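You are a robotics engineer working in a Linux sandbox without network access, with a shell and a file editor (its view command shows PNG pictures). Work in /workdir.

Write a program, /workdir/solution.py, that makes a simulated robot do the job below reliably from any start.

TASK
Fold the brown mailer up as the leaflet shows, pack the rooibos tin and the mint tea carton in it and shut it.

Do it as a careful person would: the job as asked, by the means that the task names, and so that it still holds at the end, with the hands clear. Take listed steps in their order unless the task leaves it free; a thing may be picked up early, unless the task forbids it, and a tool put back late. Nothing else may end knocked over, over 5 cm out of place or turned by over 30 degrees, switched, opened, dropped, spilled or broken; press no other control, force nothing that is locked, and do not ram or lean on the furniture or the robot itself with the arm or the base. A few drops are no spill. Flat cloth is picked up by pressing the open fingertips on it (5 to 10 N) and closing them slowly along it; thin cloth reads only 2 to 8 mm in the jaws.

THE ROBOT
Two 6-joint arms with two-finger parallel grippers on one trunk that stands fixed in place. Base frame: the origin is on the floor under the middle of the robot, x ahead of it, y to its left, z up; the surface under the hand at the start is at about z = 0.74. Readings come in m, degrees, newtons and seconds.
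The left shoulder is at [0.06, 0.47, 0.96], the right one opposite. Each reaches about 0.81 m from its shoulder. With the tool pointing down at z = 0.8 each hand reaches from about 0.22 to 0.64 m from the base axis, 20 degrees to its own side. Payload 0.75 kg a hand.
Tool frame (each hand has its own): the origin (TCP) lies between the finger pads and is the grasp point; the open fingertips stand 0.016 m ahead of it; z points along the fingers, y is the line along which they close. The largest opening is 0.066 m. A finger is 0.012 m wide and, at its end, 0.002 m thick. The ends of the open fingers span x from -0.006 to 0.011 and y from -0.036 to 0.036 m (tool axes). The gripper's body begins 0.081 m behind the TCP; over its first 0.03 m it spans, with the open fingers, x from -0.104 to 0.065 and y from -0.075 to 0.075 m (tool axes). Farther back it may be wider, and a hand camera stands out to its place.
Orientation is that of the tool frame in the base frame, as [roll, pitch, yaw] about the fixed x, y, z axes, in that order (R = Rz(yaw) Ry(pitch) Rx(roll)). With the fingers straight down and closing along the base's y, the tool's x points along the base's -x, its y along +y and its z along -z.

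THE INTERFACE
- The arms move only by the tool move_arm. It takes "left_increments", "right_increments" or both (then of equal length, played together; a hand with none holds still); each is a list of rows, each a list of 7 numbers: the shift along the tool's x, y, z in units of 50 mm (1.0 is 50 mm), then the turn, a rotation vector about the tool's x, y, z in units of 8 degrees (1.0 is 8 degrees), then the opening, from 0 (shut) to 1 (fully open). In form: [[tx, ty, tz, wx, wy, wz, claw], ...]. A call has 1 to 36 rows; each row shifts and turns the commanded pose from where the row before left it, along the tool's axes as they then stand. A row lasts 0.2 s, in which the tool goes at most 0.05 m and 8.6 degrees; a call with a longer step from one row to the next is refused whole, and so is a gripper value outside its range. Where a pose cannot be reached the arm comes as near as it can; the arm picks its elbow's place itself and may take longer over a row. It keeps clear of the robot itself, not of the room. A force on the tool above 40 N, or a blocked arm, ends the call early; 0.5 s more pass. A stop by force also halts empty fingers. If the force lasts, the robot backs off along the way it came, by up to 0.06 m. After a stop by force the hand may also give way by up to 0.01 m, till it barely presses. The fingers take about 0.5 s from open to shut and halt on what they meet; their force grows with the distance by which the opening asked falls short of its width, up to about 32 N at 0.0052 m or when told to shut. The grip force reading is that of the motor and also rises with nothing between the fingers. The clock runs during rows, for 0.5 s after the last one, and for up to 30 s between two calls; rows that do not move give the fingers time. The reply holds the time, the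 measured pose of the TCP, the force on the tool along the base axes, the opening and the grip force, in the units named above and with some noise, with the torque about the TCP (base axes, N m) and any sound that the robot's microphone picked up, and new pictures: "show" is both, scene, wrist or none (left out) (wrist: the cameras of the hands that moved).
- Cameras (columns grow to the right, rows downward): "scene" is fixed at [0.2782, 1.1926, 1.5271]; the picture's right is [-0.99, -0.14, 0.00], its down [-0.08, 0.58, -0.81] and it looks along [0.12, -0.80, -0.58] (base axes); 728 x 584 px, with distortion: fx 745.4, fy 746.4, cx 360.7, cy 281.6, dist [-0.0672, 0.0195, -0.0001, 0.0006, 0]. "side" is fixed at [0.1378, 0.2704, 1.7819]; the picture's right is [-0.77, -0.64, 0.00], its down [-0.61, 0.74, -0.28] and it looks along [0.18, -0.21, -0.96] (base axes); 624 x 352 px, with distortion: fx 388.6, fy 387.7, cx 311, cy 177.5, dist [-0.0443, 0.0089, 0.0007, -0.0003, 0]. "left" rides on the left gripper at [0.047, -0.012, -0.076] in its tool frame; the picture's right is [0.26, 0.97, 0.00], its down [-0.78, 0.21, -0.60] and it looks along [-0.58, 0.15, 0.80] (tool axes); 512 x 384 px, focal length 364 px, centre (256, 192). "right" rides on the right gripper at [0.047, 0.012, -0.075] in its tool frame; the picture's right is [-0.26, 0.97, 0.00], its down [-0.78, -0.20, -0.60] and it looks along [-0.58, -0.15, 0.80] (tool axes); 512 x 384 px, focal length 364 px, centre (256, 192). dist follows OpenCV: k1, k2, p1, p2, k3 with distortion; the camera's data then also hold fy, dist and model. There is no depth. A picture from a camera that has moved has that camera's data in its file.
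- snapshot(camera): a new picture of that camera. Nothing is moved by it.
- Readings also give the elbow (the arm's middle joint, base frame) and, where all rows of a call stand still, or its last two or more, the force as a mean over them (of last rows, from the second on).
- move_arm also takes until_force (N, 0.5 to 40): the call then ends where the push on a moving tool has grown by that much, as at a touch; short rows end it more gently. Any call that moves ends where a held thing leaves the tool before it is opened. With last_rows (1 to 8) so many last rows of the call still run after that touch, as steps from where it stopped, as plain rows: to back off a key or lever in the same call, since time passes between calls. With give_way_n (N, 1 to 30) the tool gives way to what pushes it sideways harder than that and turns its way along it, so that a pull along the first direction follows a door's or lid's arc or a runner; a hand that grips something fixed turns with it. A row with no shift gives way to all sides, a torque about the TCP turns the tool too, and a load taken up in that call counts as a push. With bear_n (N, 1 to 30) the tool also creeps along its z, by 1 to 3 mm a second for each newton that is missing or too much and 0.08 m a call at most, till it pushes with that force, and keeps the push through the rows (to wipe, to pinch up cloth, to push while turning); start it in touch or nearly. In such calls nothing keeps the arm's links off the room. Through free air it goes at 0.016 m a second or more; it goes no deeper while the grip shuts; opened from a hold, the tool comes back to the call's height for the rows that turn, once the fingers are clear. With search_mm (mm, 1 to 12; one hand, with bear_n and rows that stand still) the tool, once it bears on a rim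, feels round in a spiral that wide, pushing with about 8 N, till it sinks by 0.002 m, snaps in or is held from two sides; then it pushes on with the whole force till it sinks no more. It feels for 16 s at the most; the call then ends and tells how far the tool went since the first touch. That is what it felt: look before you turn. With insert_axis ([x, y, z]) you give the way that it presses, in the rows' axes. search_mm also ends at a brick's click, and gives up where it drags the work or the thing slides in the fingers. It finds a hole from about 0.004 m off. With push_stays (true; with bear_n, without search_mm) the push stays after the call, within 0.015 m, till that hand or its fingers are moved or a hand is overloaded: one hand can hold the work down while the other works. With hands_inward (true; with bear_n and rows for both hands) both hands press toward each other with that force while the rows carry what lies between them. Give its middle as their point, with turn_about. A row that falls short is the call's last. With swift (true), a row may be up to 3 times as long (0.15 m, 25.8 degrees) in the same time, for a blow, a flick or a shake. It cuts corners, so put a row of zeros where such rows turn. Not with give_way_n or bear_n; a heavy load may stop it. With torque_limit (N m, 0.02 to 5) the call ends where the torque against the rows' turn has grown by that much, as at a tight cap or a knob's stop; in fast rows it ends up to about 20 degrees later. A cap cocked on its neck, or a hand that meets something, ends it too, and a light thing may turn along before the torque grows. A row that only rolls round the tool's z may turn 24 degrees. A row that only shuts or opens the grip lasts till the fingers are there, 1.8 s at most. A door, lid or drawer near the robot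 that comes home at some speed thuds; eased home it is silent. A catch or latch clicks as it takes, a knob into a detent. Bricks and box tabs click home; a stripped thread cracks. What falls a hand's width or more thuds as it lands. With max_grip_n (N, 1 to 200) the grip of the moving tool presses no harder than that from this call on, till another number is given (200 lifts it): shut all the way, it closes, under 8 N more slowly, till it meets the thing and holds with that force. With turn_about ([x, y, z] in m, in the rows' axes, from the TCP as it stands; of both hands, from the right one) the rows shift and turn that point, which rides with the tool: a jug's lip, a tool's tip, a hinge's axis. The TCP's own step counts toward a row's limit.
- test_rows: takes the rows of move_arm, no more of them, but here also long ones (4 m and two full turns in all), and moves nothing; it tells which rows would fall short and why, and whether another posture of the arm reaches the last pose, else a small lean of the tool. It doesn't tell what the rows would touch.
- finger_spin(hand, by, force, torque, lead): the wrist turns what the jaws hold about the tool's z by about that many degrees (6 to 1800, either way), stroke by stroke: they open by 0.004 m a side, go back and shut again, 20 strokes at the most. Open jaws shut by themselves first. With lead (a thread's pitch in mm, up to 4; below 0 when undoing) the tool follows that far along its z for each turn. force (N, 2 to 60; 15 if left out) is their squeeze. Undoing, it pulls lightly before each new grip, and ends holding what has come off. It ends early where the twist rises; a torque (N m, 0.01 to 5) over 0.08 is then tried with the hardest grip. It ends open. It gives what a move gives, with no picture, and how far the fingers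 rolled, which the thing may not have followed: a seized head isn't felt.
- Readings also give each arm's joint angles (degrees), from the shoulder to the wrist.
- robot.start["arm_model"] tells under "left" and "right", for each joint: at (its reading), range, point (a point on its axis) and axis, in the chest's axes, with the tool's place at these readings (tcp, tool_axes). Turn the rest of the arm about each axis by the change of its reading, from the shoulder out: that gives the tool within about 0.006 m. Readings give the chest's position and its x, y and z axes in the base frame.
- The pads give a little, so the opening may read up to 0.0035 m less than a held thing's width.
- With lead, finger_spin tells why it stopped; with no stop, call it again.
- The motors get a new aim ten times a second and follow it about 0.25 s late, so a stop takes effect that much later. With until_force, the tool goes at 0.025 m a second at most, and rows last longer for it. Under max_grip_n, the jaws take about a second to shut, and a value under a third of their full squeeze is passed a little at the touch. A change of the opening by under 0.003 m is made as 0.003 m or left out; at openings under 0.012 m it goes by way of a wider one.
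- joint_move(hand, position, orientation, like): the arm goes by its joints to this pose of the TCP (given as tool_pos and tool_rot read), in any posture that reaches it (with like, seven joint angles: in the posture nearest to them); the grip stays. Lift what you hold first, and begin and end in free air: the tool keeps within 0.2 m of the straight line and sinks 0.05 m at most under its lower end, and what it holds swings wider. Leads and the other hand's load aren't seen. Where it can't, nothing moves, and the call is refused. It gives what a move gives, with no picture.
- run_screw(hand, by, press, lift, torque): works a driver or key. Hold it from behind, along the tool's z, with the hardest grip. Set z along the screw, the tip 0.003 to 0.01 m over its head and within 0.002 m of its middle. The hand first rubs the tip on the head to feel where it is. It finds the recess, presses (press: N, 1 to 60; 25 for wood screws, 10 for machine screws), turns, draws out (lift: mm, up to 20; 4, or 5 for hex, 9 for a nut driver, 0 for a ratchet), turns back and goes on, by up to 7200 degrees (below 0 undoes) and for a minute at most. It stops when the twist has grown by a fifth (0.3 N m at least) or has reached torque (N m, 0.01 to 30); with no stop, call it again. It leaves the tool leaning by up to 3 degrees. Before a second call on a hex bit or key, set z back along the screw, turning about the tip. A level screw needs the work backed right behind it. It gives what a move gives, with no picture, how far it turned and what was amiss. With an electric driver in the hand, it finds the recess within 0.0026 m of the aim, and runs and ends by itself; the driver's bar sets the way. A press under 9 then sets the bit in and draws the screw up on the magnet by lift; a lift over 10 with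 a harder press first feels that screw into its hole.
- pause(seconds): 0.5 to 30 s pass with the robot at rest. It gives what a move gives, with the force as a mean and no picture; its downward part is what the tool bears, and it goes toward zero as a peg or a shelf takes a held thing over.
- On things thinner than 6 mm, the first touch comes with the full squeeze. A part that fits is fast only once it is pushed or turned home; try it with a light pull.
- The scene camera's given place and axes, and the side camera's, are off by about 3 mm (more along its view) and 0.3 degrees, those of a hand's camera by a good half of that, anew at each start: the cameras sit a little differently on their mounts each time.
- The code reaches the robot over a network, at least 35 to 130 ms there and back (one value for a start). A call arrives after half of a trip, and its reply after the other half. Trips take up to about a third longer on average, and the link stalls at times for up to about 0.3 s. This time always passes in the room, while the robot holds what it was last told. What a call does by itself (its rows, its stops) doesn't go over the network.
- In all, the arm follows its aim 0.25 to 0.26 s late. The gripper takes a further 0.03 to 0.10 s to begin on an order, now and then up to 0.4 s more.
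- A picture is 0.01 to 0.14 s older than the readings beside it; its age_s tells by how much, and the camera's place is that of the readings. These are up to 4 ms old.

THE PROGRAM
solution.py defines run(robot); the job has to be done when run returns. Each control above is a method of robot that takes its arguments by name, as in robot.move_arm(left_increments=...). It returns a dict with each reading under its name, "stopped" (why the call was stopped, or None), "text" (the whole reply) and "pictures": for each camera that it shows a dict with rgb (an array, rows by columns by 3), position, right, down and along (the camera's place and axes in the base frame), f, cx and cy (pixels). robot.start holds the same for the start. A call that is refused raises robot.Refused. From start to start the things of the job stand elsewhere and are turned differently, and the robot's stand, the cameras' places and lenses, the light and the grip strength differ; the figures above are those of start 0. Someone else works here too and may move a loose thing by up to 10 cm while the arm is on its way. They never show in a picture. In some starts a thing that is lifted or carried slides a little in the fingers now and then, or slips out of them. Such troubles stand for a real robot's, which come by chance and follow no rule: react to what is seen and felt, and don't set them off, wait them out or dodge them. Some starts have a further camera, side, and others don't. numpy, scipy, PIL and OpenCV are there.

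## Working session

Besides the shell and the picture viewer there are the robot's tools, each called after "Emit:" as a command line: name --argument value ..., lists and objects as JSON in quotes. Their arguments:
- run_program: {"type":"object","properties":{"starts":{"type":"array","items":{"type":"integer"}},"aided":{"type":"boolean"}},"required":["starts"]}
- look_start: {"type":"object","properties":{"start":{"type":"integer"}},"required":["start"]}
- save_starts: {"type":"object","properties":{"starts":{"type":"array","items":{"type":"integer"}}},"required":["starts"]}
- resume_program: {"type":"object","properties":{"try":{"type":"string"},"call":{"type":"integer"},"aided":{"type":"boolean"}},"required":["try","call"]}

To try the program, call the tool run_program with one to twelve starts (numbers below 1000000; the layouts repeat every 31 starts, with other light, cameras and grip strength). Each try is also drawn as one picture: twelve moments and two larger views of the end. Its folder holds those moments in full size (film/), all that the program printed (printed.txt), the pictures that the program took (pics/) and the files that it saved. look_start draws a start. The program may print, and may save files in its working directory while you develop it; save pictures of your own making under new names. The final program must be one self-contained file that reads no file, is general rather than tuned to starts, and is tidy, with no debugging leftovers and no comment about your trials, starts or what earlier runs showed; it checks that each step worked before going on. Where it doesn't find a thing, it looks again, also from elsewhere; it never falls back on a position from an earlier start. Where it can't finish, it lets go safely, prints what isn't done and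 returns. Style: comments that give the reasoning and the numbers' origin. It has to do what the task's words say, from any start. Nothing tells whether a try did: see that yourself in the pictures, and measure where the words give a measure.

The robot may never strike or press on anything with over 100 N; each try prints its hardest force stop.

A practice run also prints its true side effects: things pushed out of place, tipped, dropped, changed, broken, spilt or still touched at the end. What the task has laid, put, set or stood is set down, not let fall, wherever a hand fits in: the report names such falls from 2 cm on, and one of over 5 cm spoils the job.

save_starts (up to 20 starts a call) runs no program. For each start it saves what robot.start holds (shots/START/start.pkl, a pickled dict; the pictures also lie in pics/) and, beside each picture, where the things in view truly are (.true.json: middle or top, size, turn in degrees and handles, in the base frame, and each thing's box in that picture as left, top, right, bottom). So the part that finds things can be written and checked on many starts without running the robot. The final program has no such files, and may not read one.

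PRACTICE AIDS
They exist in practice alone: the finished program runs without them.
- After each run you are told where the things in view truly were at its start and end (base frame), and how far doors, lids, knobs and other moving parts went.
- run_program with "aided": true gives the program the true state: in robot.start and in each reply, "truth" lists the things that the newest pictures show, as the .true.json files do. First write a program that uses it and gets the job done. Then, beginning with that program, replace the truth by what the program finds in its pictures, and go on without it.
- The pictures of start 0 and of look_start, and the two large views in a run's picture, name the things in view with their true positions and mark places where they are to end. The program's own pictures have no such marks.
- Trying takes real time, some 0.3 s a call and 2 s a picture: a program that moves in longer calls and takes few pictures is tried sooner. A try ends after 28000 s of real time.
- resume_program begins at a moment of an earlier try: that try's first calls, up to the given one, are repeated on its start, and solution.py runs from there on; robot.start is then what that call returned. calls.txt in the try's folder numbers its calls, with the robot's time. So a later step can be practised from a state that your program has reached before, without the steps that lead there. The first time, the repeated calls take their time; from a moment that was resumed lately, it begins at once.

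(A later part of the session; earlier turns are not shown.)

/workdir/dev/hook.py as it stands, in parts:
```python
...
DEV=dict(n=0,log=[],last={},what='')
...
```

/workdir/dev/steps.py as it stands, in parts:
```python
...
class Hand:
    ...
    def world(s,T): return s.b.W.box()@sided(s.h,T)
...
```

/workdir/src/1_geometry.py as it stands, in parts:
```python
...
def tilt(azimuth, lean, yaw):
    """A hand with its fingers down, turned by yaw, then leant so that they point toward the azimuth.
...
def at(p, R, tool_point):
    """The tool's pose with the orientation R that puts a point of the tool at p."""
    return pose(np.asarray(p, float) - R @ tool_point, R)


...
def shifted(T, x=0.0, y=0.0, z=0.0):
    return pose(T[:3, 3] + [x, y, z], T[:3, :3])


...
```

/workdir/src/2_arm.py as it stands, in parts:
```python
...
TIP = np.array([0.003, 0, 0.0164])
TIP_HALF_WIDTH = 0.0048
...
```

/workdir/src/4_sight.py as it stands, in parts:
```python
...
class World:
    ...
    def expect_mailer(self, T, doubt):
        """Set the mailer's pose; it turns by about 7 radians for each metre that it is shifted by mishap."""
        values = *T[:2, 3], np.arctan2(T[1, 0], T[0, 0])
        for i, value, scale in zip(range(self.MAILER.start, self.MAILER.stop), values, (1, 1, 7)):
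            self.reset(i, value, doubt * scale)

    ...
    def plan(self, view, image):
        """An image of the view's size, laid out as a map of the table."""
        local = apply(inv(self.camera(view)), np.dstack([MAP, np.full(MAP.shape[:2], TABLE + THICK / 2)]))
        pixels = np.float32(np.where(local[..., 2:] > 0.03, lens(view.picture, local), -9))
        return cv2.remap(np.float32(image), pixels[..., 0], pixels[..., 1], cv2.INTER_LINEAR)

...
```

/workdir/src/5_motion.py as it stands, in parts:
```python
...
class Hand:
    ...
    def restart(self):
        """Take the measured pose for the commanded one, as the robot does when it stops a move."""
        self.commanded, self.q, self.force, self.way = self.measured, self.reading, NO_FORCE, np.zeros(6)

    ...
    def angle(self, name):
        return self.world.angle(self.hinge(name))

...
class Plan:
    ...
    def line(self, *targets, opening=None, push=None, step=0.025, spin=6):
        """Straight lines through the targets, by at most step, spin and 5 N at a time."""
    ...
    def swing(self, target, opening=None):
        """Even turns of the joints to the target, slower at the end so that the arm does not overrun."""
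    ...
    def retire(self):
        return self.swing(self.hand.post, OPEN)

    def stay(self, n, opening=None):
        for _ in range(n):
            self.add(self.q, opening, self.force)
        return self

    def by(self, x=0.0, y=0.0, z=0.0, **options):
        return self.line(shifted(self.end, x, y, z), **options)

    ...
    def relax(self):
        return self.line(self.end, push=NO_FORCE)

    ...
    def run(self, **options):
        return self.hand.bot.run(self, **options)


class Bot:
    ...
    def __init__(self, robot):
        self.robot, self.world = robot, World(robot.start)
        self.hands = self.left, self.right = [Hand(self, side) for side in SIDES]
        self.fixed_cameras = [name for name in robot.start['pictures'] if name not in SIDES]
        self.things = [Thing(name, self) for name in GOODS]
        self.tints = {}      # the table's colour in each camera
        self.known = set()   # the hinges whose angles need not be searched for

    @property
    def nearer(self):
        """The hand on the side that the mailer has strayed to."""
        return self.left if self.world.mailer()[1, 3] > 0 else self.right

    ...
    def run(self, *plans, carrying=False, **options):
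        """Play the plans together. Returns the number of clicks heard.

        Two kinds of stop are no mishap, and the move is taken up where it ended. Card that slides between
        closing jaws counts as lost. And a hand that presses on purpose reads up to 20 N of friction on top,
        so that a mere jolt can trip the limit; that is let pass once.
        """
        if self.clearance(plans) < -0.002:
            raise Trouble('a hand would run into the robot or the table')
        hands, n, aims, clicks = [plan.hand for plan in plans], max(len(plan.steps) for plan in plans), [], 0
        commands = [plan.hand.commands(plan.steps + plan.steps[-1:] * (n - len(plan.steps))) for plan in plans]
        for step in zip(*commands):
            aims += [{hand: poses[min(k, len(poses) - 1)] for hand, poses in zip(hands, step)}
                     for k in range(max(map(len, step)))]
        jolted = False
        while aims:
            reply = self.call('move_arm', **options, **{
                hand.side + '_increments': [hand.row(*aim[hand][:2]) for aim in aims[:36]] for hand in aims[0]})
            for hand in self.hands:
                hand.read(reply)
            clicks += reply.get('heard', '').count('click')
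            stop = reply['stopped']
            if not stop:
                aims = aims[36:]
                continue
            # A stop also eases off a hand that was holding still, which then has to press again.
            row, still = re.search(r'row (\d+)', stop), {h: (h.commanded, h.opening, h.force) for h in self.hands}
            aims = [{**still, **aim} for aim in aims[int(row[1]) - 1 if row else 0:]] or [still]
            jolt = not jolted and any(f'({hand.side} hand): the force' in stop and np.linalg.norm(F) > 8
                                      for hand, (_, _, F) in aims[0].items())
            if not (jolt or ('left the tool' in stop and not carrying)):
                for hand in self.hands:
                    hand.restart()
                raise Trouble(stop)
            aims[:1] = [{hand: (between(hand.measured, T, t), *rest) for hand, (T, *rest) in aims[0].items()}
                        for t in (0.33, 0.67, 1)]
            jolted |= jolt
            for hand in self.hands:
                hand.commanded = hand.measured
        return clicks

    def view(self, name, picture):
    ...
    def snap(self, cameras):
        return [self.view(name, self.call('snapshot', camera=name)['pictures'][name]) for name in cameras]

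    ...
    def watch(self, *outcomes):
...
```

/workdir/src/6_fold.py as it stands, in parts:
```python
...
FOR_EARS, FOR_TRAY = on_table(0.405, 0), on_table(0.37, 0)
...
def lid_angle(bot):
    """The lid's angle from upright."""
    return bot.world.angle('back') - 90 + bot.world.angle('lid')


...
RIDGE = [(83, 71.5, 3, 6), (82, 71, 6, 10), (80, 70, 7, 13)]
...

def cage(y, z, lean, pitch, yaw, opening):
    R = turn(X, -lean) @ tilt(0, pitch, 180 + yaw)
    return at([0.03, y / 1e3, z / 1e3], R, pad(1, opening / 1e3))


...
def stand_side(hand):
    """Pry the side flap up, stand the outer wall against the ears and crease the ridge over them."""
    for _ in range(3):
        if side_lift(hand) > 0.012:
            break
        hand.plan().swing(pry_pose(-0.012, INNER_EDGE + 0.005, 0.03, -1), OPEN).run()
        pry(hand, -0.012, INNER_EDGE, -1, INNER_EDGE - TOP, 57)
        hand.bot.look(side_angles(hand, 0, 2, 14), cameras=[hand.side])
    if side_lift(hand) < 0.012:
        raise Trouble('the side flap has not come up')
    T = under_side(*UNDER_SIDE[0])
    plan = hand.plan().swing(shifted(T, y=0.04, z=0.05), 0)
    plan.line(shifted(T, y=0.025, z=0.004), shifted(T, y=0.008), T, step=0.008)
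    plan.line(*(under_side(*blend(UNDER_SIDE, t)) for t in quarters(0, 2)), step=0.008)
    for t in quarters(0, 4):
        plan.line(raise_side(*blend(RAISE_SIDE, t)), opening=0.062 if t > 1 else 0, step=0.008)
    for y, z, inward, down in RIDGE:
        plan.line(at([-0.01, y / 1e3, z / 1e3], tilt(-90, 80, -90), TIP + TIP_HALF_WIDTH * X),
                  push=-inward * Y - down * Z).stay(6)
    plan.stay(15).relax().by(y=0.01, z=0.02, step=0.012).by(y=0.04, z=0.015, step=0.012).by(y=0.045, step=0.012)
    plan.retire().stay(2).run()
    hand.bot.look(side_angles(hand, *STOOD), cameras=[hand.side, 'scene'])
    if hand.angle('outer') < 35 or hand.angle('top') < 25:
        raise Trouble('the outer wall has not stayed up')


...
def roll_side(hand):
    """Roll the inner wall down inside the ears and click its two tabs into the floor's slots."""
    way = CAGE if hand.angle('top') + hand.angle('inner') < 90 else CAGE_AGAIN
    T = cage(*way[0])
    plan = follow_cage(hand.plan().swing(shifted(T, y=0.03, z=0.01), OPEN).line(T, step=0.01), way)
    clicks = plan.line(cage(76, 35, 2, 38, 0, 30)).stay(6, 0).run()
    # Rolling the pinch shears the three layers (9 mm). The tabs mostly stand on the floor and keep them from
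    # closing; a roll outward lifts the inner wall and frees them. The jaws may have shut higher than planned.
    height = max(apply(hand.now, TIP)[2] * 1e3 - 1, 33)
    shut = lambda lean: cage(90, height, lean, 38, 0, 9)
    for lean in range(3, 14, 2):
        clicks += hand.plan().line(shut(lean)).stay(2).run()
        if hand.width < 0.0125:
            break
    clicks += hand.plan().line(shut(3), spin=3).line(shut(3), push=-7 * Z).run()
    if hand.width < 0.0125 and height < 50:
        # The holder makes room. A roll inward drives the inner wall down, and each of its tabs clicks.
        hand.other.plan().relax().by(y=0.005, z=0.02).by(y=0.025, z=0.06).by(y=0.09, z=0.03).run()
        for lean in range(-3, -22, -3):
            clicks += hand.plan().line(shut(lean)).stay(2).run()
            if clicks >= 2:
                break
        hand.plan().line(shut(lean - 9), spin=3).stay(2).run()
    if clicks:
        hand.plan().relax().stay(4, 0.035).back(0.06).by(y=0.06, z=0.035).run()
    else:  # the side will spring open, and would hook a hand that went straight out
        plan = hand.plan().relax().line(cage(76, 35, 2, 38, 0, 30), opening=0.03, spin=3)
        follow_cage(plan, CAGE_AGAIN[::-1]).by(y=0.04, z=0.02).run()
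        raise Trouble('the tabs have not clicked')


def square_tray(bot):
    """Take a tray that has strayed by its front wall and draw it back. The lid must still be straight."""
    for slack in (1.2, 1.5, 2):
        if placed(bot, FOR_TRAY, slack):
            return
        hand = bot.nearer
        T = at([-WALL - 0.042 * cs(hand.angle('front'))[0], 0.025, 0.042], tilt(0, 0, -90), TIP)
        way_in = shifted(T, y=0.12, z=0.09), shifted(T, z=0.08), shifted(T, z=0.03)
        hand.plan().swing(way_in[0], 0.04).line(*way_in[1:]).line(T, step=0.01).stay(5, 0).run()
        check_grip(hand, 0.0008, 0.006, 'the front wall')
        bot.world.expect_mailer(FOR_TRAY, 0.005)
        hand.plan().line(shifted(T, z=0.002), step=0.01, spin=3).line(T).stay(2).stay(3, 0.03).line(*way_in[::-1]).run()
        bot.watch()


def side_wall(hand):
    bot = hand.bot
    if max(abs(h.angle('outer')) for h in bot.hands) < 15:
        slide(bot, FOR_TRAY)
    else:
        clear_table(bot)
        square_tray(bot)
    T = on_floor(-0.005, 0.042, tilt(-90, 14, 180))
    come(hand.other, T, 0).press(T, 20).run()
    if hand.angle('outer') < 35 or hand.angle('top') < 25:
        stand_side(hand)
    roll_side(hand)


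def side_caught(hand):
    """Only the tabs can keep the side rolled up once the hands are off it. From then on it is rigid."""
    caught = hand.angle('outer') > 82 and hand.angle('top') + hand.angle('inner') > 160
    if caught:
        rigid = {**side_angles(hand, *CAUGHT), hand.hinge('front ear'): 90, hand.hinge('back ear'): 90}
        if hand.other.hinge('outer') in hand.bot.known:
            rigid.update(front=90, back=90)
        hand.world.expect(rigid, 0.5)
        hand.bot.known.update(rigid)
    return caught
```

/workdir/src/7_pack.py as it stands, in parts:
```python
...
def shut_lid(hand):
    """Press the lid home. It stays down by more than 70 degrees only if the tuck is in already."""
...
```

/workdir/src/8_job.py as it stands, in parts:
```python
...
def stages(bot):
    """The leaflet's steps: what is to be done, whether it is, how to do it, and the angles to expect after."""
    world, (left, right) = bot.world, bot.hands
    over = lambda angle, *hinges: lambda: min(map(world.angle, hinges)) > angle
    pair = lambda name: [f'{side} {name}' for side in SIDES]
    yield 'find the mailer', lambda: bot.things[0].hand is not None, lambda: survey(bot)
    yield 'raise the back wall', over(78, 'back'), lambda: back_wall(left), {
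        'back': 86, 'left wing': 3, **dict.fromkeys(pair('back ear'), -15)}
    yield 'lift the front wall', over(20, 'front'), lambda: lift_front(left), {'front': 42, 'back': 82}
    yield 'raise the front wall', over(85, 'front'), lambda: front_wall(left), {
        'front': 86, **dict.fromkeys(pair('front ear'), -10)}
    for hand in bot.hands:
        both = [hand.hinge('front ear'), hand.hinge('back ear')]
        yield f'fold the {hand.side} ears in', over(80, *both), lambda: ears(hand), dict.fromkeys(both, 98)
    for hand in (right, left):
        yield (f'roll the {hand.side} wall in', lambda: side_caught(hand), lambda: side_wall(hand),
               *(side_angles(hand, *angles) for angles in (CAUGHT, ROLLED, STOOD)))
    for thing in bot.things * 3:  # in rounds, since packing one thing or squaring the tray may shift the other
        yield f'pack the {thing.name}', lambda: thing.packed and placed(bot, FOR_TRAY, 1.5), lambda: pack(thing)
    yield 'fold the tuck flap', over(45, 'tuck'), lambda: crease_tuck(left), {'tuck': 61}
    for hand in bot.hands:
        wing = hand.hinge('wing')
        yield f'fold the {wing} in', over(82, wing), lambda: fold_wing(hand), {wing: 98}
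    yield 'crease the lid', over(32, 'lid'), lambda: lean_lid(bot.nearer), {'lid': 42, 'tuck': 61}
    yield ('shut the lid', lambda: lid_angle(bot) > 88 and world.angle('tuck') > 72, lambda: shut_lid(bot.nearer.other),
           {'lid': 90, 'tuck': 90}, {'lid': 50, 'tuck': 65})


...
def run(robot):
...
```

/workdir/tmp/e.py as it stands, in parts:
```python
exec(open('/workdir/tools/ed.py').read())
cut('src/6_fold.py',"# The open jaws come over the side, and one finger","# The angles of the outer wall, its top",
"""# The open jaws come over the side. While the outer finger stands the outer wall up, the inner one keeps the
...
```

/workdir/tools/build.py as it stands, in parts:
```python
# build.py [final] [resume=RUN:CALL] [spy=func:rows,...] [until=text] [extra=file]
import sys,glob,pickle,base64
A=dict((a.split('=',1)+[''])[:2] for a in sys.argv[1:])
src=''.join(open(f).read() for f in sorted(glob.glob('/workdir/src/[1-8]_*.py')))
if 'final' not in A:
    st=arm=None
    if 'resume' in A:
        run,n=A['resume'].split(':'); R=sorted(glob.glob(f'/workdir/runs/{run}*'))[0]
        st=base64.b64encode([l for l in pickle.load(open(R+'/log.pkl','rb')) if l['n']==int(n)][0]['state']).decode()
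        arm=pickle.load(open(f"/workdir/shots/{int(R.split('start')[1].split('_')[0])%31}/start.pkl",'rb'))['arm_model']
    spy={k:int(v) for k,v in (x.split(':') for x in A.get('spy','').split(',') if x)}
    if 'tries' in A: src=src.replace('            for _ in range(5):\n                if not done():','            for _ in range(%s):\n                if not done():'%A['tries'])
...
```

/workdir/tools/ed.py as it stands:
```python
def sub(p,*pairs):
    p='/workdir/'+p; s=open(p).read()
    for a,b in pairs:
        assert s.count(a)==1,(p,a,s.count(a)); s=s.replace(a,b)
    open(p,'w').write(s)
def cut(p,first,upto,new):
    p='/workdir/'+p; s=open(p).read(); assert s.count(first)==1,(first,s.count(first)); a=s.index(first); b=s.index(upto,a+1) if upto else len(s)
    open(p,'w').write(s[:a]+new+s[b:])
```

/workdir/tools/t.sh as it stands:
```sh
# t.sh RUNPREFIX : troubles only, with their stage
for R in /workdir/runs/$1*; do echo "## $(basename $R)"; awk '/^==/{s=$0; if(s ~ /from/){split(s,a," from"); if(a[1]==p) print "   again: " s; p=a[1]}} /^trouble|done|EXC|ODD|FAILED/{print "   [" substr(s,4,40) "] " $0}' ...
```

```bash
cd /workdir && sed -n 233,242p runs/110_start174/calls.txt; cat > dev/x_seat.py <<'E'
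def stages(bot):
    yield 'roll the left wall in', lambda: DEV.get('fin'), lambda: experiment(bot)

def experiment(bot):
    hand = bot.right
    DEV['fin'] = True
    bot.known = set()
    for h in bot.hands: h.restart()
    bot.watch()
    T = at([0, 0.086, 0.0665], tilt(-90, 80, -90), TIP + TIP_HALF_WIDTH * X)
    hand.plan().swing(shifted(T, y=0.05, z=0.03), 0.062).line(shifted(T, z=0.012), T, step=0.01).run()
    for force in (5, 10, 14, 18, 22):
        r = hand.plan().line(T, push=-force * Z).stay(4).run()
        print(force, r); bot.snap(['left'])
        if r: break
    hand.plan().relax().by(y=0.01, z=0.02, step=0.012).by(y=0.05).run()
E
python3 tools/build.py resume=111_start174:210 extra=dev/x_seat.py
```

```text
233 575.7 s move_arm
234 580.5 s move_arm
235 584.5 s move_arm
236 586.1 s move_arm
237 586.3 s snapshot
238 586.4 s snapshot
239 586.5 s snapshot
240 595.3 s move_arm
241 599.1 s move_arm
242 601.4 s move_arm
```

Emit:
resume_program --try "110_start174" --call 235 --aided true

```text
start 174: the program ran to its end; ended at 601 s after 14 calls; force stops 0; side effects: none; picture: runs/112_start174/film.png
truly, at the start (base frame, m): brown mailer middle [0.344, -0.124, 0.741], turned -110.0 degrees; rooibos tin middle [0.31, 0.145, 0.749], turned -112.0 degrees; brown mailer inside top [0.348, -0.125, 0.743], turned -110.0 degrees; mint tea carton middle [0.455, -0.421, 0.749], turned -29.0 degrees; brown mailer right inner wall middle [0.276, -0.311, 0.741], turned to 0.0 degrees (shut 90.0, open 0.0); brown mailer right wall top middle [0.288, -0.279, 0.741], turned to 0.0 degrees (shut 90.0, open 0.0); brown mailer right back ear middle [0.385, -0.266, 0.741], turned to 0.0 degrees (shut 90.0, open 0.0); brown mailer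 right outer wall middle [0.3, -0.246, 0.741], turned to -0.0 degrees (shut 90.0, open 0.0); brown mailer right lid wing middle [0.471, -0.287, 0.741], turned to 0.0 degrees (shut 90.0, open 0.0); brown mailer left front ear middle [0.303, 0.018, 0.741], turned to -0.0 degrees (shut 90.0, open 0.0); brown mailer right front ear middle [0.222, -0.207, 0.741], turned to -0.0 degrees (shut 90.0, open 0.0); thick post middle [0.355, -0.648, 0.808], turned -90.0 degrees; brown mailer left outer wall middle [0.388, -0.002, 0.741], turned to -0.0 degrees (shut 90.0, open 0.0); brown mailer left wall top middle [0.4, 0.031, 0.741], turned to 0.0 degrees (shut 90.0, open 0.0); brown mailer left inner wall middle [0.412, 0.063, 0.741], turned to 0.0 degrees (shut 90.0, open 0.0); thin post middle [0.299, -0.648, 0.8], turned -90.0 degrees
truly, at the end (base frame, m): brown mailer middle [0.379, 0.005, 0.741], turned -90.0 degrees; rooibos tin middle [0.269, 0.286, 0.749], turned -180.0 degrees; brown mailer inside top [0.383, 0.005, 0.743], turned -90.0 degrees; mint tea carton middle [0.455, -0.421, 0.749], turned -29.0 degrees; brown mailer left inner wall middle [0.379, 0.204, 0.742], turned to 0.1 degrees (shut 90.0, open 0.0); brown mailer left wall top middle [0.379, 0.17, 0.742], turned to -0.1 degrees (shut 90.0, open 0.0); brown mailer left lid wing middle [0.439, 0.115, 0.86], turned to 2.9 degrees (shut 90.0, open 0.0); brown mailer right lid wing middle [0.44, -0.106, 0.86], turned to -0.2 degrees (shut 90.0, open 0.0); brown mailer right wall top middle [0.379, -0.09, 0.805], turned to 83.9 degrees (shut 90.0, open 0.0); brown mailer left outer wall middle [0.379, 0.135, 0.742], turned to 0.5 degrees (shut 90.0, open 0.0); brown mailer right outer wall middle [0.379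, -0.094, 0.773], turned to 89.6 degrees (shut 90.0, open 0.0); brown mailer right inner wall middle [0.379, -0.087, 0.774], turned to 95.4 degrees (shut 90.0, open 0.0); brown mailer right back ear middle [0.411, -0.09, 0.773], turned to 89.5 degrees (shut 90.0, open 0.0); brown mailer right front ear middle [0.346, -0.09, 0.772], turned to 89.5 degrees (shut 90.0, open 0.0); brown mailer left front ear middle [0.347, 0.096, 0.772], turned to 98.3 degrees (shut 90.0, open 0.0); brown mailer left back ear middle [0.412, 0.096, 0.773], turned to 98.5 degrees (shut 90.0, open 0.0)
truly, parts that move: brown mailer right inner wall turns from 90 (shut) to 0 (open) degrees: 0 at the start, 0 to 112.1 on the way, 95.4 at the end; brown mailer right wall top turns from 90 (shut) to 0 (open) degrees: 0 at the start, -1.3 to 84.8 on the way, 83.9 at the end; brown mailer right back ear turns from 90 (shut) to 0 (open) degrees: 0 at the start, -11.9 to 138.4 on the way, 89.5 at the end; brown mailer right outer wall turns from 90 (shut) to 0 (open) degrees: -0 at the start, -0.1 to 91.1 on the way, 89.6 at the end; brown mailer right lid wing turns from 90 (shut) to 0 (open) degrees: 0 at the start, -0.2 to 0.3 on the way, -0.2 at the end; brown mailer left front ear turns from 90 (shut) to 0 (open) degrees: -0 at the start, -42.7 to 172 on the way, 98.3 at the end; brown mailer right front ear turns from 90 (shut) to 0 (open) degrees: -0 at the start, -42.7 to 172 on the way, 89.5 at the end; brown mailer left outer wall turns from 90 (shut) to 0 (open) degrees: -0 at the start, -0 to 0.6 on the way, 0.5 at the end
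```

```bash
cd /workdir && cut -c1-260 runs/112_start174/out.txt
```

```text
== roll the left wall in from #210 t=0
#211 watch<experiment l 4 251 121 w66.1 r 0 248 127 e 3 -2 7 w66.1 | rooi(269 286 0 -180) mint(455 -421 0 -29) box(379 5 0) Lwing=3 Rtop=75 Router=90 Rbear=90 Rinner=104 Rfear=90 Lbear=98 Lfear=98
  look ok le+ri+sc mis 0.00 1s box(375 5 -0) err(-4 -0 -0)
#215 experiment r 1 101 79 w61.9 | back=83 front=88
#216 experiment r 2 101 78 w61.9 | Rtop=78 Rinner=101
5 0
#218 experiment r 2 101 77 w61.9 | Rtop=85 Rinner=96 back=88 ODD {'heard': 'click, click'}
10 2
#220 experiment r 2 159 101 e 2 -1 4 w61.9
#221 watch l -2 250 125 e -2 -0 5 w66.1 r 2 252 124 e 2 2 4 w66.1
  look ok le+ri+sc mis 0.00 1s box(376 5 0) err(-3 -0 0)
done: the mailer is folded, packed and shut
real 14:19:23 14
```

```bash
cd /workdir && python3 - <<'E'
import sys; sys.path.insert(0,'tools')
from ed import *
sub('src/5_motion.py',
("""        self.known = set()   # the hinges whose angles need not be searched for
""","""        self.known = set()   # the hinges whose angles need not be searched for
        self.clicks = 0      # how many the microphone has picked up
"""),
('''"""Play the plans together. Returns the number of clicks heard.
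''','''"""Play the plans together.
'''),
("""        hands, n, aims, clicks = [plan.hand for plan in plans], max(len(plan.steps) for plan in plans), [], 0
""","""        hands, n, aims = [plan.hand for plan in plans], max(len(plan.steps) for plan in plans), []
"""),
("""            clicks += reply.get('heard', '').count('click')
""","""            self.clicks += reply.get('heard', '').count('click')
"""),
("""                hand.commanded = hand.measured
        return clicks
""","""                hand.commanded = hand.measured
"""),
("""        return self.hand.bot.run(self, **options)
""","""        self.hand.bot.run(self, **options)
"""))
sub('src/6_fold.py',
("""    for y, z, inward, down in RIDGE:
        plan.line(at([-0.01, y / 1e3, z / 1e3], tilt(-90, 80, -90), TIP + TIP_HALF_WIDTH * X),
                  push=-inward * Y - down * Z).stay(6)
""","""    for y, z, inward, down in RIDGE:
        plan.line(on_ridge(-0.01, y / 1e3, z / 1e3), push=-inward * Y - down * Z).stay(6)
"""),
("""def cage(y, z, lean, pitch, yaw, opening):
""","""def on_ridge(x, y, z):
    return at([x, y, z], tilt(-90, 80, -90), TIP + TIP_HALF_WIDTH * X)


def cage(y, z, lean, pitch, yaw, opening):
"""),
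("""    clicks = plan.line(cage(76, 35, 2, 38, 0, 30)).stay(6, 0).run()
""","""    plan.line(cage(76, 35, 2, 38, 0, 30)).stay(6, 0).run()
"""),
("""        clicks += hand.plan().line(shut(lean)).stay(2).run()
        if hand.width < 0.0125:
""","""        hand.plan().line(shut(lean)).stay(2).run()
        if hand.width < 0.0125:
"""),
("""    clicks += hand.plan().line(shut(3), spin=3)""","""    hand.plan().line(shut(3), spin=3)"""),
("""            clicks += hand.plan().line(shut(lean)).stay(2).run()
            if clicks >= 2:
""","""            hand.plan().line(shut(lean)).stay(2).run()
            if hand.bot.clicks >= 2:
"""),
("""    if clicks:
        hand.plan().relax().stay(4, 0.035)""","""    if hand.bot.clicks:
        hand.plan().relax().stay(4, 0.035)"""),
("""    else:  # the side will spring open, and would hook""","""    else:  # the side may spring open, and would hook"""),
("""def square_tray(bot):
""",'''def seat_tabs(hand):
    """Press on the ridge of a side whose tabs are only part way in.

    If the front or back wall leans out, its ear stands too high under the ridge. A pinch only clamps the
    ear there, while this pushes it down.
    """
    T = on_ridge(0, 0.086, 0.0665)
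    hand.plan().swing(shifted(T, y=0.05, z=0.03), 0.062).line(shifted(T, z=0.012), T, step=0.01).run()
    for force in (10, 15, 20):
        if hand.bot.clicks < 2:
            hand.plan().line(T, push=-force * Z).stay(4).run()
    hand.plan().relax().by(y=0.01, z=0.02, step=0.012).by(y=0.05).run()


def square_tray(bot):
'''),
("""def side_wall(hand):
    bot = hand.bot
    if max""",'''def rolled_up(hand):
    """Only the tabs can keep the side so once the hands are off it."""
    return hand.angle('outer') > 82 and hand.angle('top') + hand.angle('inner') > 160


def side_wall(hand):
    bot = hand.bot
    if rolled_up(hand):
        seat_tabs(hand)
        if bot.clicks >= 2:
            return
    if max'''),
('''    """Only the tabs can keep the side rolled up once the hands are off it. From then on it is rigid."""
    caught = hand.angle('outer') > 82 and hand.angle('top') + hand.angle('inner') > 160
''','''    """Whether the side stays rolled up and both its tabs have clicked. From then on it is rigid."""
    caught = rolled_up(hand) and hand.bot.clicks >= 2
'''))
sub('src/8_job.py',
("""    for hand in (right, left):
""","""    for hand in (right, left):
        bot.clicks = 0
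"""),
("""    yield ('shut the lid', lambda: lid_angle(bot) > 88 and world.angle('tuck') > 72, lambda: shut_lid(bot.nearer.other),
""","""    # The tuck is then out of sight, but nothing else can hold the lid down against its crease's spring.
    yield ('shut the lid', lambda: lid_angle(bot) > 88, lambda: shut_lid(bot.nearer.other),
"""))
E
awk 'length>120' src/*.py; grep -n "clicks" src/*.py; grep -n "\.run(" src/*.py | grep -E "=\s*[a-z_.]+.*\.run\(|return .*\.run\(" | head; sed -n '/^def side_wall/,/^def side_caught/p' src/6_fold.py
```

```text
src/5_motion.py:182:        self.clicks = 0      # how many the microphone has picked up
src/5_motion.py:237:            self.clicks += reply.get('heard', '').count('click')
src/6_fold.py:433:        # The holder makes room. A roll inward drives the inner wall down, and each of its tabs clicks.
src/6_fold.py:437:            if hand.bot.clicks >= 2:
src/6_fold.py:440:    if hand.bot.clicks:
src/6_fold.py:457:        if hand.bot.clicks < 2:
src/6_fold.py:486:        if bot.clicks >= 2:
src/6_fold.py:502:    caught = rolled_up(hand) and hand.bot.clicks >= 2
src/8_job.py:60:        bot.clicks = 0
src/5_motion.py:318:                min(ways, key=lambda way: way[0])[1].run()
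def side_wall(hand):
    bot = hand.bot
    if rolled_up(hand):
        seat_tabs(hand)
        if bot.clicks >= 2:
            return
    if max(abs(h.angle('outer')) for h in bot.hands) < 15:
        slide(bot, FOR_TRAY)
    else:
        clear_table(bot)
        square_tray(bot)
    T = on_floor(-0.005, 0.042, tilt(-90, 14, 180))
    come(hand.other, T, 0).press(T, 20).run()
    if hand.angle('outer') < 35 or hand.angle('top') < 25:
        stand_side(hand)
    roll_side(hand)


def side_caught(hand):
```

```bash
cd /workdir && python3 - <<'E'
import sys; sys.path.insert(0,'tools')
from ed import *
sub('src/6_fold.py',("    hand.plan().relax().by(y=0.01, z=0.02, step=0.012).by(y=0.05).run()\n","    hand.plan().relax().by(y=0.01, z=0.02, step=0.012).by(y=0.05).retire().run()\n"))
E
cat > dev/x_seat2.py <<'E'
_st = stages
def stages(bot):
    for s in _st(bot):
        if s[0] == 'roll the right wall in':
            for h in bot.hands: h.restart()
            bot.world.expect_mailer(FOR_TRAY, .005)
            bot.watch(*s[3:])
        yield s
E
python3 tools/build.py resume=111_start174:174 extra=dev/x_seat2.py
```

```text
(no output)
```

Emit:
resume_program --try "110_start174" --call 235 --aided true

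```text
start 174: the program ran to its end; ended at 931 s after 131 calls; force stops 0; side effects: none; picture: runs/113_start174/film.png
truly, at the start (base frame, m): brown mailer middle [0.344, -0.124, 0.741], turned -110.0 degrees; rooibos tin middle [0.31, 0.145, 0.749], turned -112.0 degrees; brown mailer inside top [0.348, -0.125, 0.743], turned -110.0 degrees; mint tea carton middle [0.455, -0.421, 0.749], turned -29.0 degrees; brown mailer right inner wall middle [0.276, -0.311, 0.741], turned to 0.0 degrees (shut 90.0, open 0.0); brown mailer right wall top middle [0.288, -0.279, 0.741], turned to 0.0 degrees (shut 90.0, open 0.0); brown mailer right back ear middle [0.385, -0.266, 0.741], turned to 0.0 degrees (shut 90.0, open 0.0); brown mailer right outer wall middle [0.3, -0.246, 0.741], turned to -0.0 degrees (shut 90.0, open 0.0); brown mailer right lid wing middle [0.471, -0.287, 0.741], turned to 0.0 degrees (shut 90.0, open 0.0); brown mailer left front ear middle [0.303, 0.018, 0.741], turned to -0.0 degrees (shut 90.0, open 0.0); brown mailer right front ear middle [0.222, -0.207, 0.741], turned to -0.0 degrees (shut 90.0, open 0.0); thick post middle [0.355, -0.648, 0.808], turned -90.0 degrees; brown mailer left outer wall middle [0.388, -0.002, 0.741], turned to -0.0 degrees (shut 90.0, open 0.0); brown mailer left wall top middle [0.4, 0.031, 0.741], turned to 0.0 degrees (shut 90.0, open 0.0); brown mailer left inner wall middle [0.412, 0.063, 0.741], turned to 0.0 degrees (shut 90.0, open 0.0); thin post middle [0.299, -0.648, 0.8], turned -90.0 degrees
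truly, at the end (base frame, m): brown mailer middle [0.381, -0.008, 0.741], turned -91.0 degrees; rooibos tin middle [0.392, 0.024, 0.752], turned -1.0 degrees; mint tea carton middle [0.387, -0.046, 0.752], turned -1.0 degrees; brown mailer right wall top middle [0.378, -0.104, 0.805], turned to 83.6 degrees (shut 90.0, open 0.0); brown mailer left wall top middle [0.383, 0.087, 0.805], turned to 81.5 degrees (shut 90.0, open 0.0); brown mailer right outer wall middle [0.378, -0.107, 0.773], turned to 89.6 degrees (shut 90.0, open 0.0); brown mailer right inner wall middle [0.378, -0.1, 0.774], turned to 95.7 degrees (shut 90.0, open 0.0); brown mailer left outer wall middle [0.383, 0.09, 0.773], turned to 89.6 degrees (shut 90.0, open 0.0); brown mailer right lid wing middle [0.38, -0.092, 0.779], turned to 98.1 degrees (shut 90.0, open 0.0); brown mailer left inner wall middle [0.383, 0.083, 0.775], turned to 97.8 degrees (shut 90.0, open 0.0); brown mailer left front ear middle [0.351, 0.088, 0.772], turned to 89.5 degrees (shut 90.0, open 0.0); brown mailer left lid wing middle [0.384, 0.075, 0.779], turned to 98.0 degrees (shut 90.0, open 0.0); brown mailer lid middle [0.381, -0.008, 0.802], turned to 91.5 degrees (shut 90.0, open 0.0); brown mailer back wall middle [0.436, -0.01, 0.773], turned to 90.9 degrees (shut 90.0, open 0.0); brown mailer tuck flap middle [0.327, -0.007, 0.772], turned to 88.1 degrees (shut 90.0, open 0.0); brown mailer front wall middle [0.324, -0.007, 0.773], turned to 89.3 degrees (shut 90.0, open 0.0)
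truly, parts that move: brown mailer right inner wall turns from 90 (shut) to 0 (open) degrees: 0 at the start, 0 to 104.3 on the way, 95.7 at the end; brown mailer right wall top turns from 90 (shut) to 0 (open) degrees: 0 at the start, 0 to 84.6 on the way, 83.6 at the end; brown mailer right back ear turns from 90 (shut) to 0 (open) degrees: 0 at the start, 0 to 90.5 on the way, 89.5 at the end; brown mailer right outer wall turns from 90 (shut) to 0 (open) degrees: -0 at the start, -0 to 90.3 on the way, 89.6 at the end; brown mailer right lid wing turns from 90 (shut) to 0 (open) degrees: 0 at the start, -0.1 to 172 on the way, 98.1 at the end; brown mailer left front ear turns from 90 (shut) to 0 (open) degrees: -0 at the start, -0 to 98.5 on the way, 89.5 at the end; brown mailer right front ear turns from 90 (shut) to 0 (open) degrees: -0 at the start, -0 to 90 on the way, 89.5 at the end; brown mailer left outer wall turns from 90 (shut) to 0 (open) degrees: -0 at the start, -0 to 90.6 on the way, 89.6 at the end
```

```bash
cd /workdir && R=$(ls -d runs/113*); head -22 $R/out.txt | cut -c1-200; sh tools/t.sh 113; tail -3 $R/out.txt; (cat dev/x_seat2.py; echo "seat_tabs = lambda hand: None") > dev/x_seat3.py; python3 tools/build.py resume=111_start174:174 extra=dev/x_seat3.py "until=roll the left"
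```

```text
#175 watch<stages l -0 251 125 e -0 1 5 w66.1 r 4 248 129 e 4 -2 9 w66.1 | rooi(269 286 0 -180) mint(455 -421 0 -29) box(379 5 0) Lwing=3 Rtop=75 Router=90 Lfear=98 Lbear=98 Rinner=104 Rbear=90
#176 look<watch | Rfear=90
  look ok le+ri+sc mis 0.00 2s box(375 4 -0) err(-4 -1 -0) Rfear=99/90 Router=90/90 Rtop=75/75 Rinner=102/104
== roll the right wall in from #178 t=586
#179 seat_tabs<side_wall r 0 100 78 w62.2 | back=83 front=88
#180 seat_tabs<side_wall r 0 100 77 w61.9 | Rtop=83 Rinner=97 ODD {'heard': 'click, click'}
#181 seat_tabs<side_wall r 2 250 120 w66.1 | Rinner=95
#182 watch l 1 250 123 w66.1 r 1 250 120 w66.1
  look ok le+ri+sc mis 0.00 2s box(375 5 -0) err(-4 -0 -0) Rfear=99/90 Rbear=95/90 Router=89/90 Rtop=83/85 Rinner=96/95
== roll the left wall in from #185 t=600
#186 side_wall r -7 47 19 w0.0 | back=88
#187 stand_side<side_wall l -13 203 53 w66.1
#188 pry<stand_side l -18 206 20 e -3 2 -1 w65.8
#189 pry<stand_side l -14 195 20 w66.1
#190 pry<stand_side l -13 199 77 w66.1 | box(379 3 0) Linner=17 Ltop=2
  look ok le mis 0.00 0s box(376 1 -0) err(-3 -2 -0) Louter=-0/-0 Ltop=6/2 Linner=12/17 Rtop=78/85 Rinner=101/95
#192 stand_side<side_wall l -3 206 71 w0.0 | Linner=35 Ltop=13 Louter=12
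#193 stand_side<side_wall l -9 94 79 w61.9 | Ltop=69 Linner=26 Louter=91
#194 stand_side<side_wall l -11 154 116 w61.9 | Linner=18 Ltop=51 Louter=51
#195 stand_side<side_wall l 1 249 122 w66.1
  look ok le+sc mis 0.00 1s box(376 2 -0) err(-3 -0 1) Louter=52 Ltop=51/51 Linner=19/18 Rtop=78/85 Rinner=101/95
#198 roll_side<side_wall l 23 82 71 w50.4 | Ltop=74 Linner=24 Louter=86
## 113_start174
   [roll the right wall in from #178 t=586] #180 seat_tabs<side_wall r 0 100 77 w61.9 | Rtop=83 Rinner=97 ODD {'heard': 'click, click'}
   [roll the left wall in from #185 t=600] #208 roll_side<side_wall l 19 92 51 w10.6 ODD {'heard': 'click, click'}
   [shut the lid from #290 t=897] done: the mailer is folded, packed and shut
  look ok le+ri+sc mis 0.00 2s box(375 -9 -1) err(-6 -1 -0) lid=94/92 tuck=90/88 Rwing=92/98 Rtop=78/84
done: the mailer is folded, packed and shut
real 14:21:43 240
```

Emit:
resume_program --try "110_start174" --call 235 --aided true

```text
start 174: the program ran to its end; ended at 627 s after 19 calls; force stops 0; side effects: none; picture: runs/114_start174/film.png
truly, at the start (base frame, m): brown mailer middle [0.344, -0.124, 0.741], turned -110.0 degrees; rooibos tin middle [0.31, 0.145, 0.749], turned -112.0 degrees; brown mailer inside top [0.348, -0.125, 0.743], turned -110.0 degrees; mint tea carton middle [0.455, -0.421, 0.749], turned -29.0 degrees; brown mailer right inner wall middle [0.276, -0.311, 0.741], turned to 0.0 degrees (shut 90.0, open 0.0); brown mailer right wall top middle [0.288, -0.279, 0.741], turned to 0.0 degrees (shut 90.0, open 0.0); brown mailer right back ear middle [0.385, -0.266, 0.741], turned to 0.0 degrees (shut 90.0, open 0.0); brown mailer right outer wall middle [0.3, -0.246, 0.741], turned to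 -0.0 degrees (shut 90.0, open 0.0); brown mailer right lid wing middle [0.471, -0.287, 0.741], turned to 0.0 degrees (shut 90.0, open 0.0); brown mailer left front ear middle [0.303, 0.018, 0.741], turned to -0.0 degrees (shut 90.0, open 0.0); brown mailer right front ear middle [0.222, -0.207, 0.741], turned to -0.0 degrees (shut 90.0, open 0.0); thick post middle [0.355, -0.648, 0.808], turned -90.0 degrees; brown mailer left outer wall middle [0.388, -0.002, 0.741], turned to -0.0 degrees (shut 90.0, open 0.0); brown mailer left wall top middle [0.4, 0.031, 0.741], turned to 0.0 degrees (shut 90.0, open 0.0); brown mailer left inner wall middle [0.412, 0.063, 0.741], turned to 0.0 degrees (shut 90.0, open 0.0); thin post middle [0.299, -0.648, 0.8], turned -90.0 degrees
truly, at the end (base frame, m): brown mailer middle [0.378, 0.008, 0.741], turned -91.0 degrees; rooibos tin middle [0.269, 0.286, 0.749], turned -180.0 degrees; brown mailer inside top [0.382, 0.008, 0.743], turned -91.0 degrees; mint tea carton middle [0.455, -0.421, 0.749], turned -29.0 degrees; brown mailer left inner wall middle [0.382, 0.207, 0.743], turned to 0.1 degrees (shut 90.0, open 0.0); brown mailer left wall top middle [0.381, 0.173, 0.742], turned to -0.1 degrees (shut 90.0, open 0.0); brown mailer left lid wing middle [0.441, 0.117, 0.86], turned to 2.8 degrees (shut 90.0, open 0.0); brown mailer right lid wing middle [0.438, -0.104, 0.86], turned to -0.1 degrees (shut 90.0, open 0.0); brown mailer right wall top middle [0.376, -0.088, 0.805], turned to 78.5 degrees (shut 90.0, open 0.0); brown mailer left outer wall middle [0.38, 0.138, 0.742], turned to 0.7 degrees (shut 90.0, open 0.0); brown mailer right outer wall middle [0.376, -0.091, 0.773], turned to 89.7 degrees (shut 90.0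, open 0.0); brown mailer left front ear middle [0.347, 0.1, 0.772], turned to 98.2 degrees (shut 90.0, open 0.0); brown mailer right back ear middle [0.409, -0.088, 0.773], turned to 89.5 degrees (shut 90.0, open 0.0); brown mailer right inner wall middle [0.376, -0.084, 0.775], turned to 100.7 degrees (shut 90.0, open 0.0); brown mailer left back ear middle [0.413, 0.098, 0.773], turned to 98.5 degrees (shut 90.0, open 0.0); brown mailer right front ear middle [0.344, -0.087, 0.772], turned to 89.5 degrees (shut 90.0, open 0.0)
truly, parts that move: brown mailer right inner wall turns from 90 (shut) to 0 (open) degrees: 0 at the start, 0 to 106 on the way, 100.7 at the end; brown mailer right wall top turns from 90 (shut) to 0 (open) degrees: 0 at the start, 0 to 79.7 on the way, 78.5 at the end; brown mailer right back ear turns from 90 (shut) to 0 (open) degrees: 0 at the start, 0 to 90 on the way, 89.5 at the end; brown mailer right outer wall turns from 90 (shut) to 0 (open) degrees: -0 at the start, -0 to 90.4 on the way, 89.7 at the end; brown mailer right lid wing turns from 90 (shut) to 0 (open) degrees: 0 at the start, -0.1 to 0 on the way, -0.1 at the end; brown mailer left front ear turns from 90 (shut) to 0 (open) degrees: -0 at the start, -0 to 98.3 on the way, 98.2 at the end; brown mailer right front ear turns from 90 (shut) to 0 (open) degrees: -0 at the start, -0 to 90 on the way, 89.5 at the end; brown mailer left outer wall turns from 90 (shut) to 0 (open) degrees: -0 at the start, -0 to 0.7 on the way, 0.7 at the end
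```

```bash
cd /workdir && cut -c1-200 runs/114*/out.txt | head -90
```

```text
#175 watch<stages l -0 251 125 e -0 1 5 w66.1 r 4 248 129 e 4 -2 9 w66.1 | rooi(269 286 0 -180) mint(455 -421 0 -29) box(379 5 0) Lwing=3 Rtop=75 Router=90 Lfear=98 Lbear=98 Rinner=104 Rbear=90
#176 look<watch | Rfear=90
  look ok le+ri+sc mis 0.00 2s box(375 4 -0) err(-4 -1 -0) Rfear=99/90 Router=90/90 Rtop=75/75 Rinner=102/104
== roll the right wall in from #178 t=586
#179 side_wall l -8 48 18 w0.0 | front=88 back=83
#180 roll_side<side_wall r 20 82 53 w47.9
#181 roll_side<side_wall r 19 92 44 w8.4
#182 roll_side<side_wall r 19 92 44 w8.4 | box(377 6 0)
#183 roll_side<side_wall r 18 92 43 w8.4
#184 roll_side<side_wall l -7 167 132 e 1 1 3 w0.0 | box(377 6 0) TILT2
#185 roll_side<side_wall r 18 93 43 w8.4 | box(377 4 -1) Rtop=78
#186 roll_side<side_wall r 18 93 43 w9.0 | Rinner=102
#187 roll_side<side_wall r 18 93 43 w9.8 ODD {'heard': 'click, click'}
#188 roll_side<side_wall r 18 90 44 w14.6 | box(377 6 -1)
#189 roll_side<side_wall r -17 137 125 w34.7 | box(378 8 -1)
#190 watch l 1 250 121 w66.1 r 0 250 120 w65.8
  look ok le+ri+sc mis 0.00 2s box(375 7 -1) err(-3 -1 0) Rfear=100/90 Router=90/90 Rtop=80/78 Rinner=98/101
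== stop before roll the left wall in at #193
done: the mailer is folded, packed and shut
real 14:26:18 34
```

```bash
cd /workdir && python3 tools/build.py final && cp solution.py keep/final_115.py && rm -rf keep/src_115 && cp -r src keep/src_115 && md5sum solution.py && python3 -m pyflakes solution.py 2>&1 | head
```

```text
293e1843d759e2f3d9bb9c52dcc23359  solution.py
python3.13: No module named pyflakes
```

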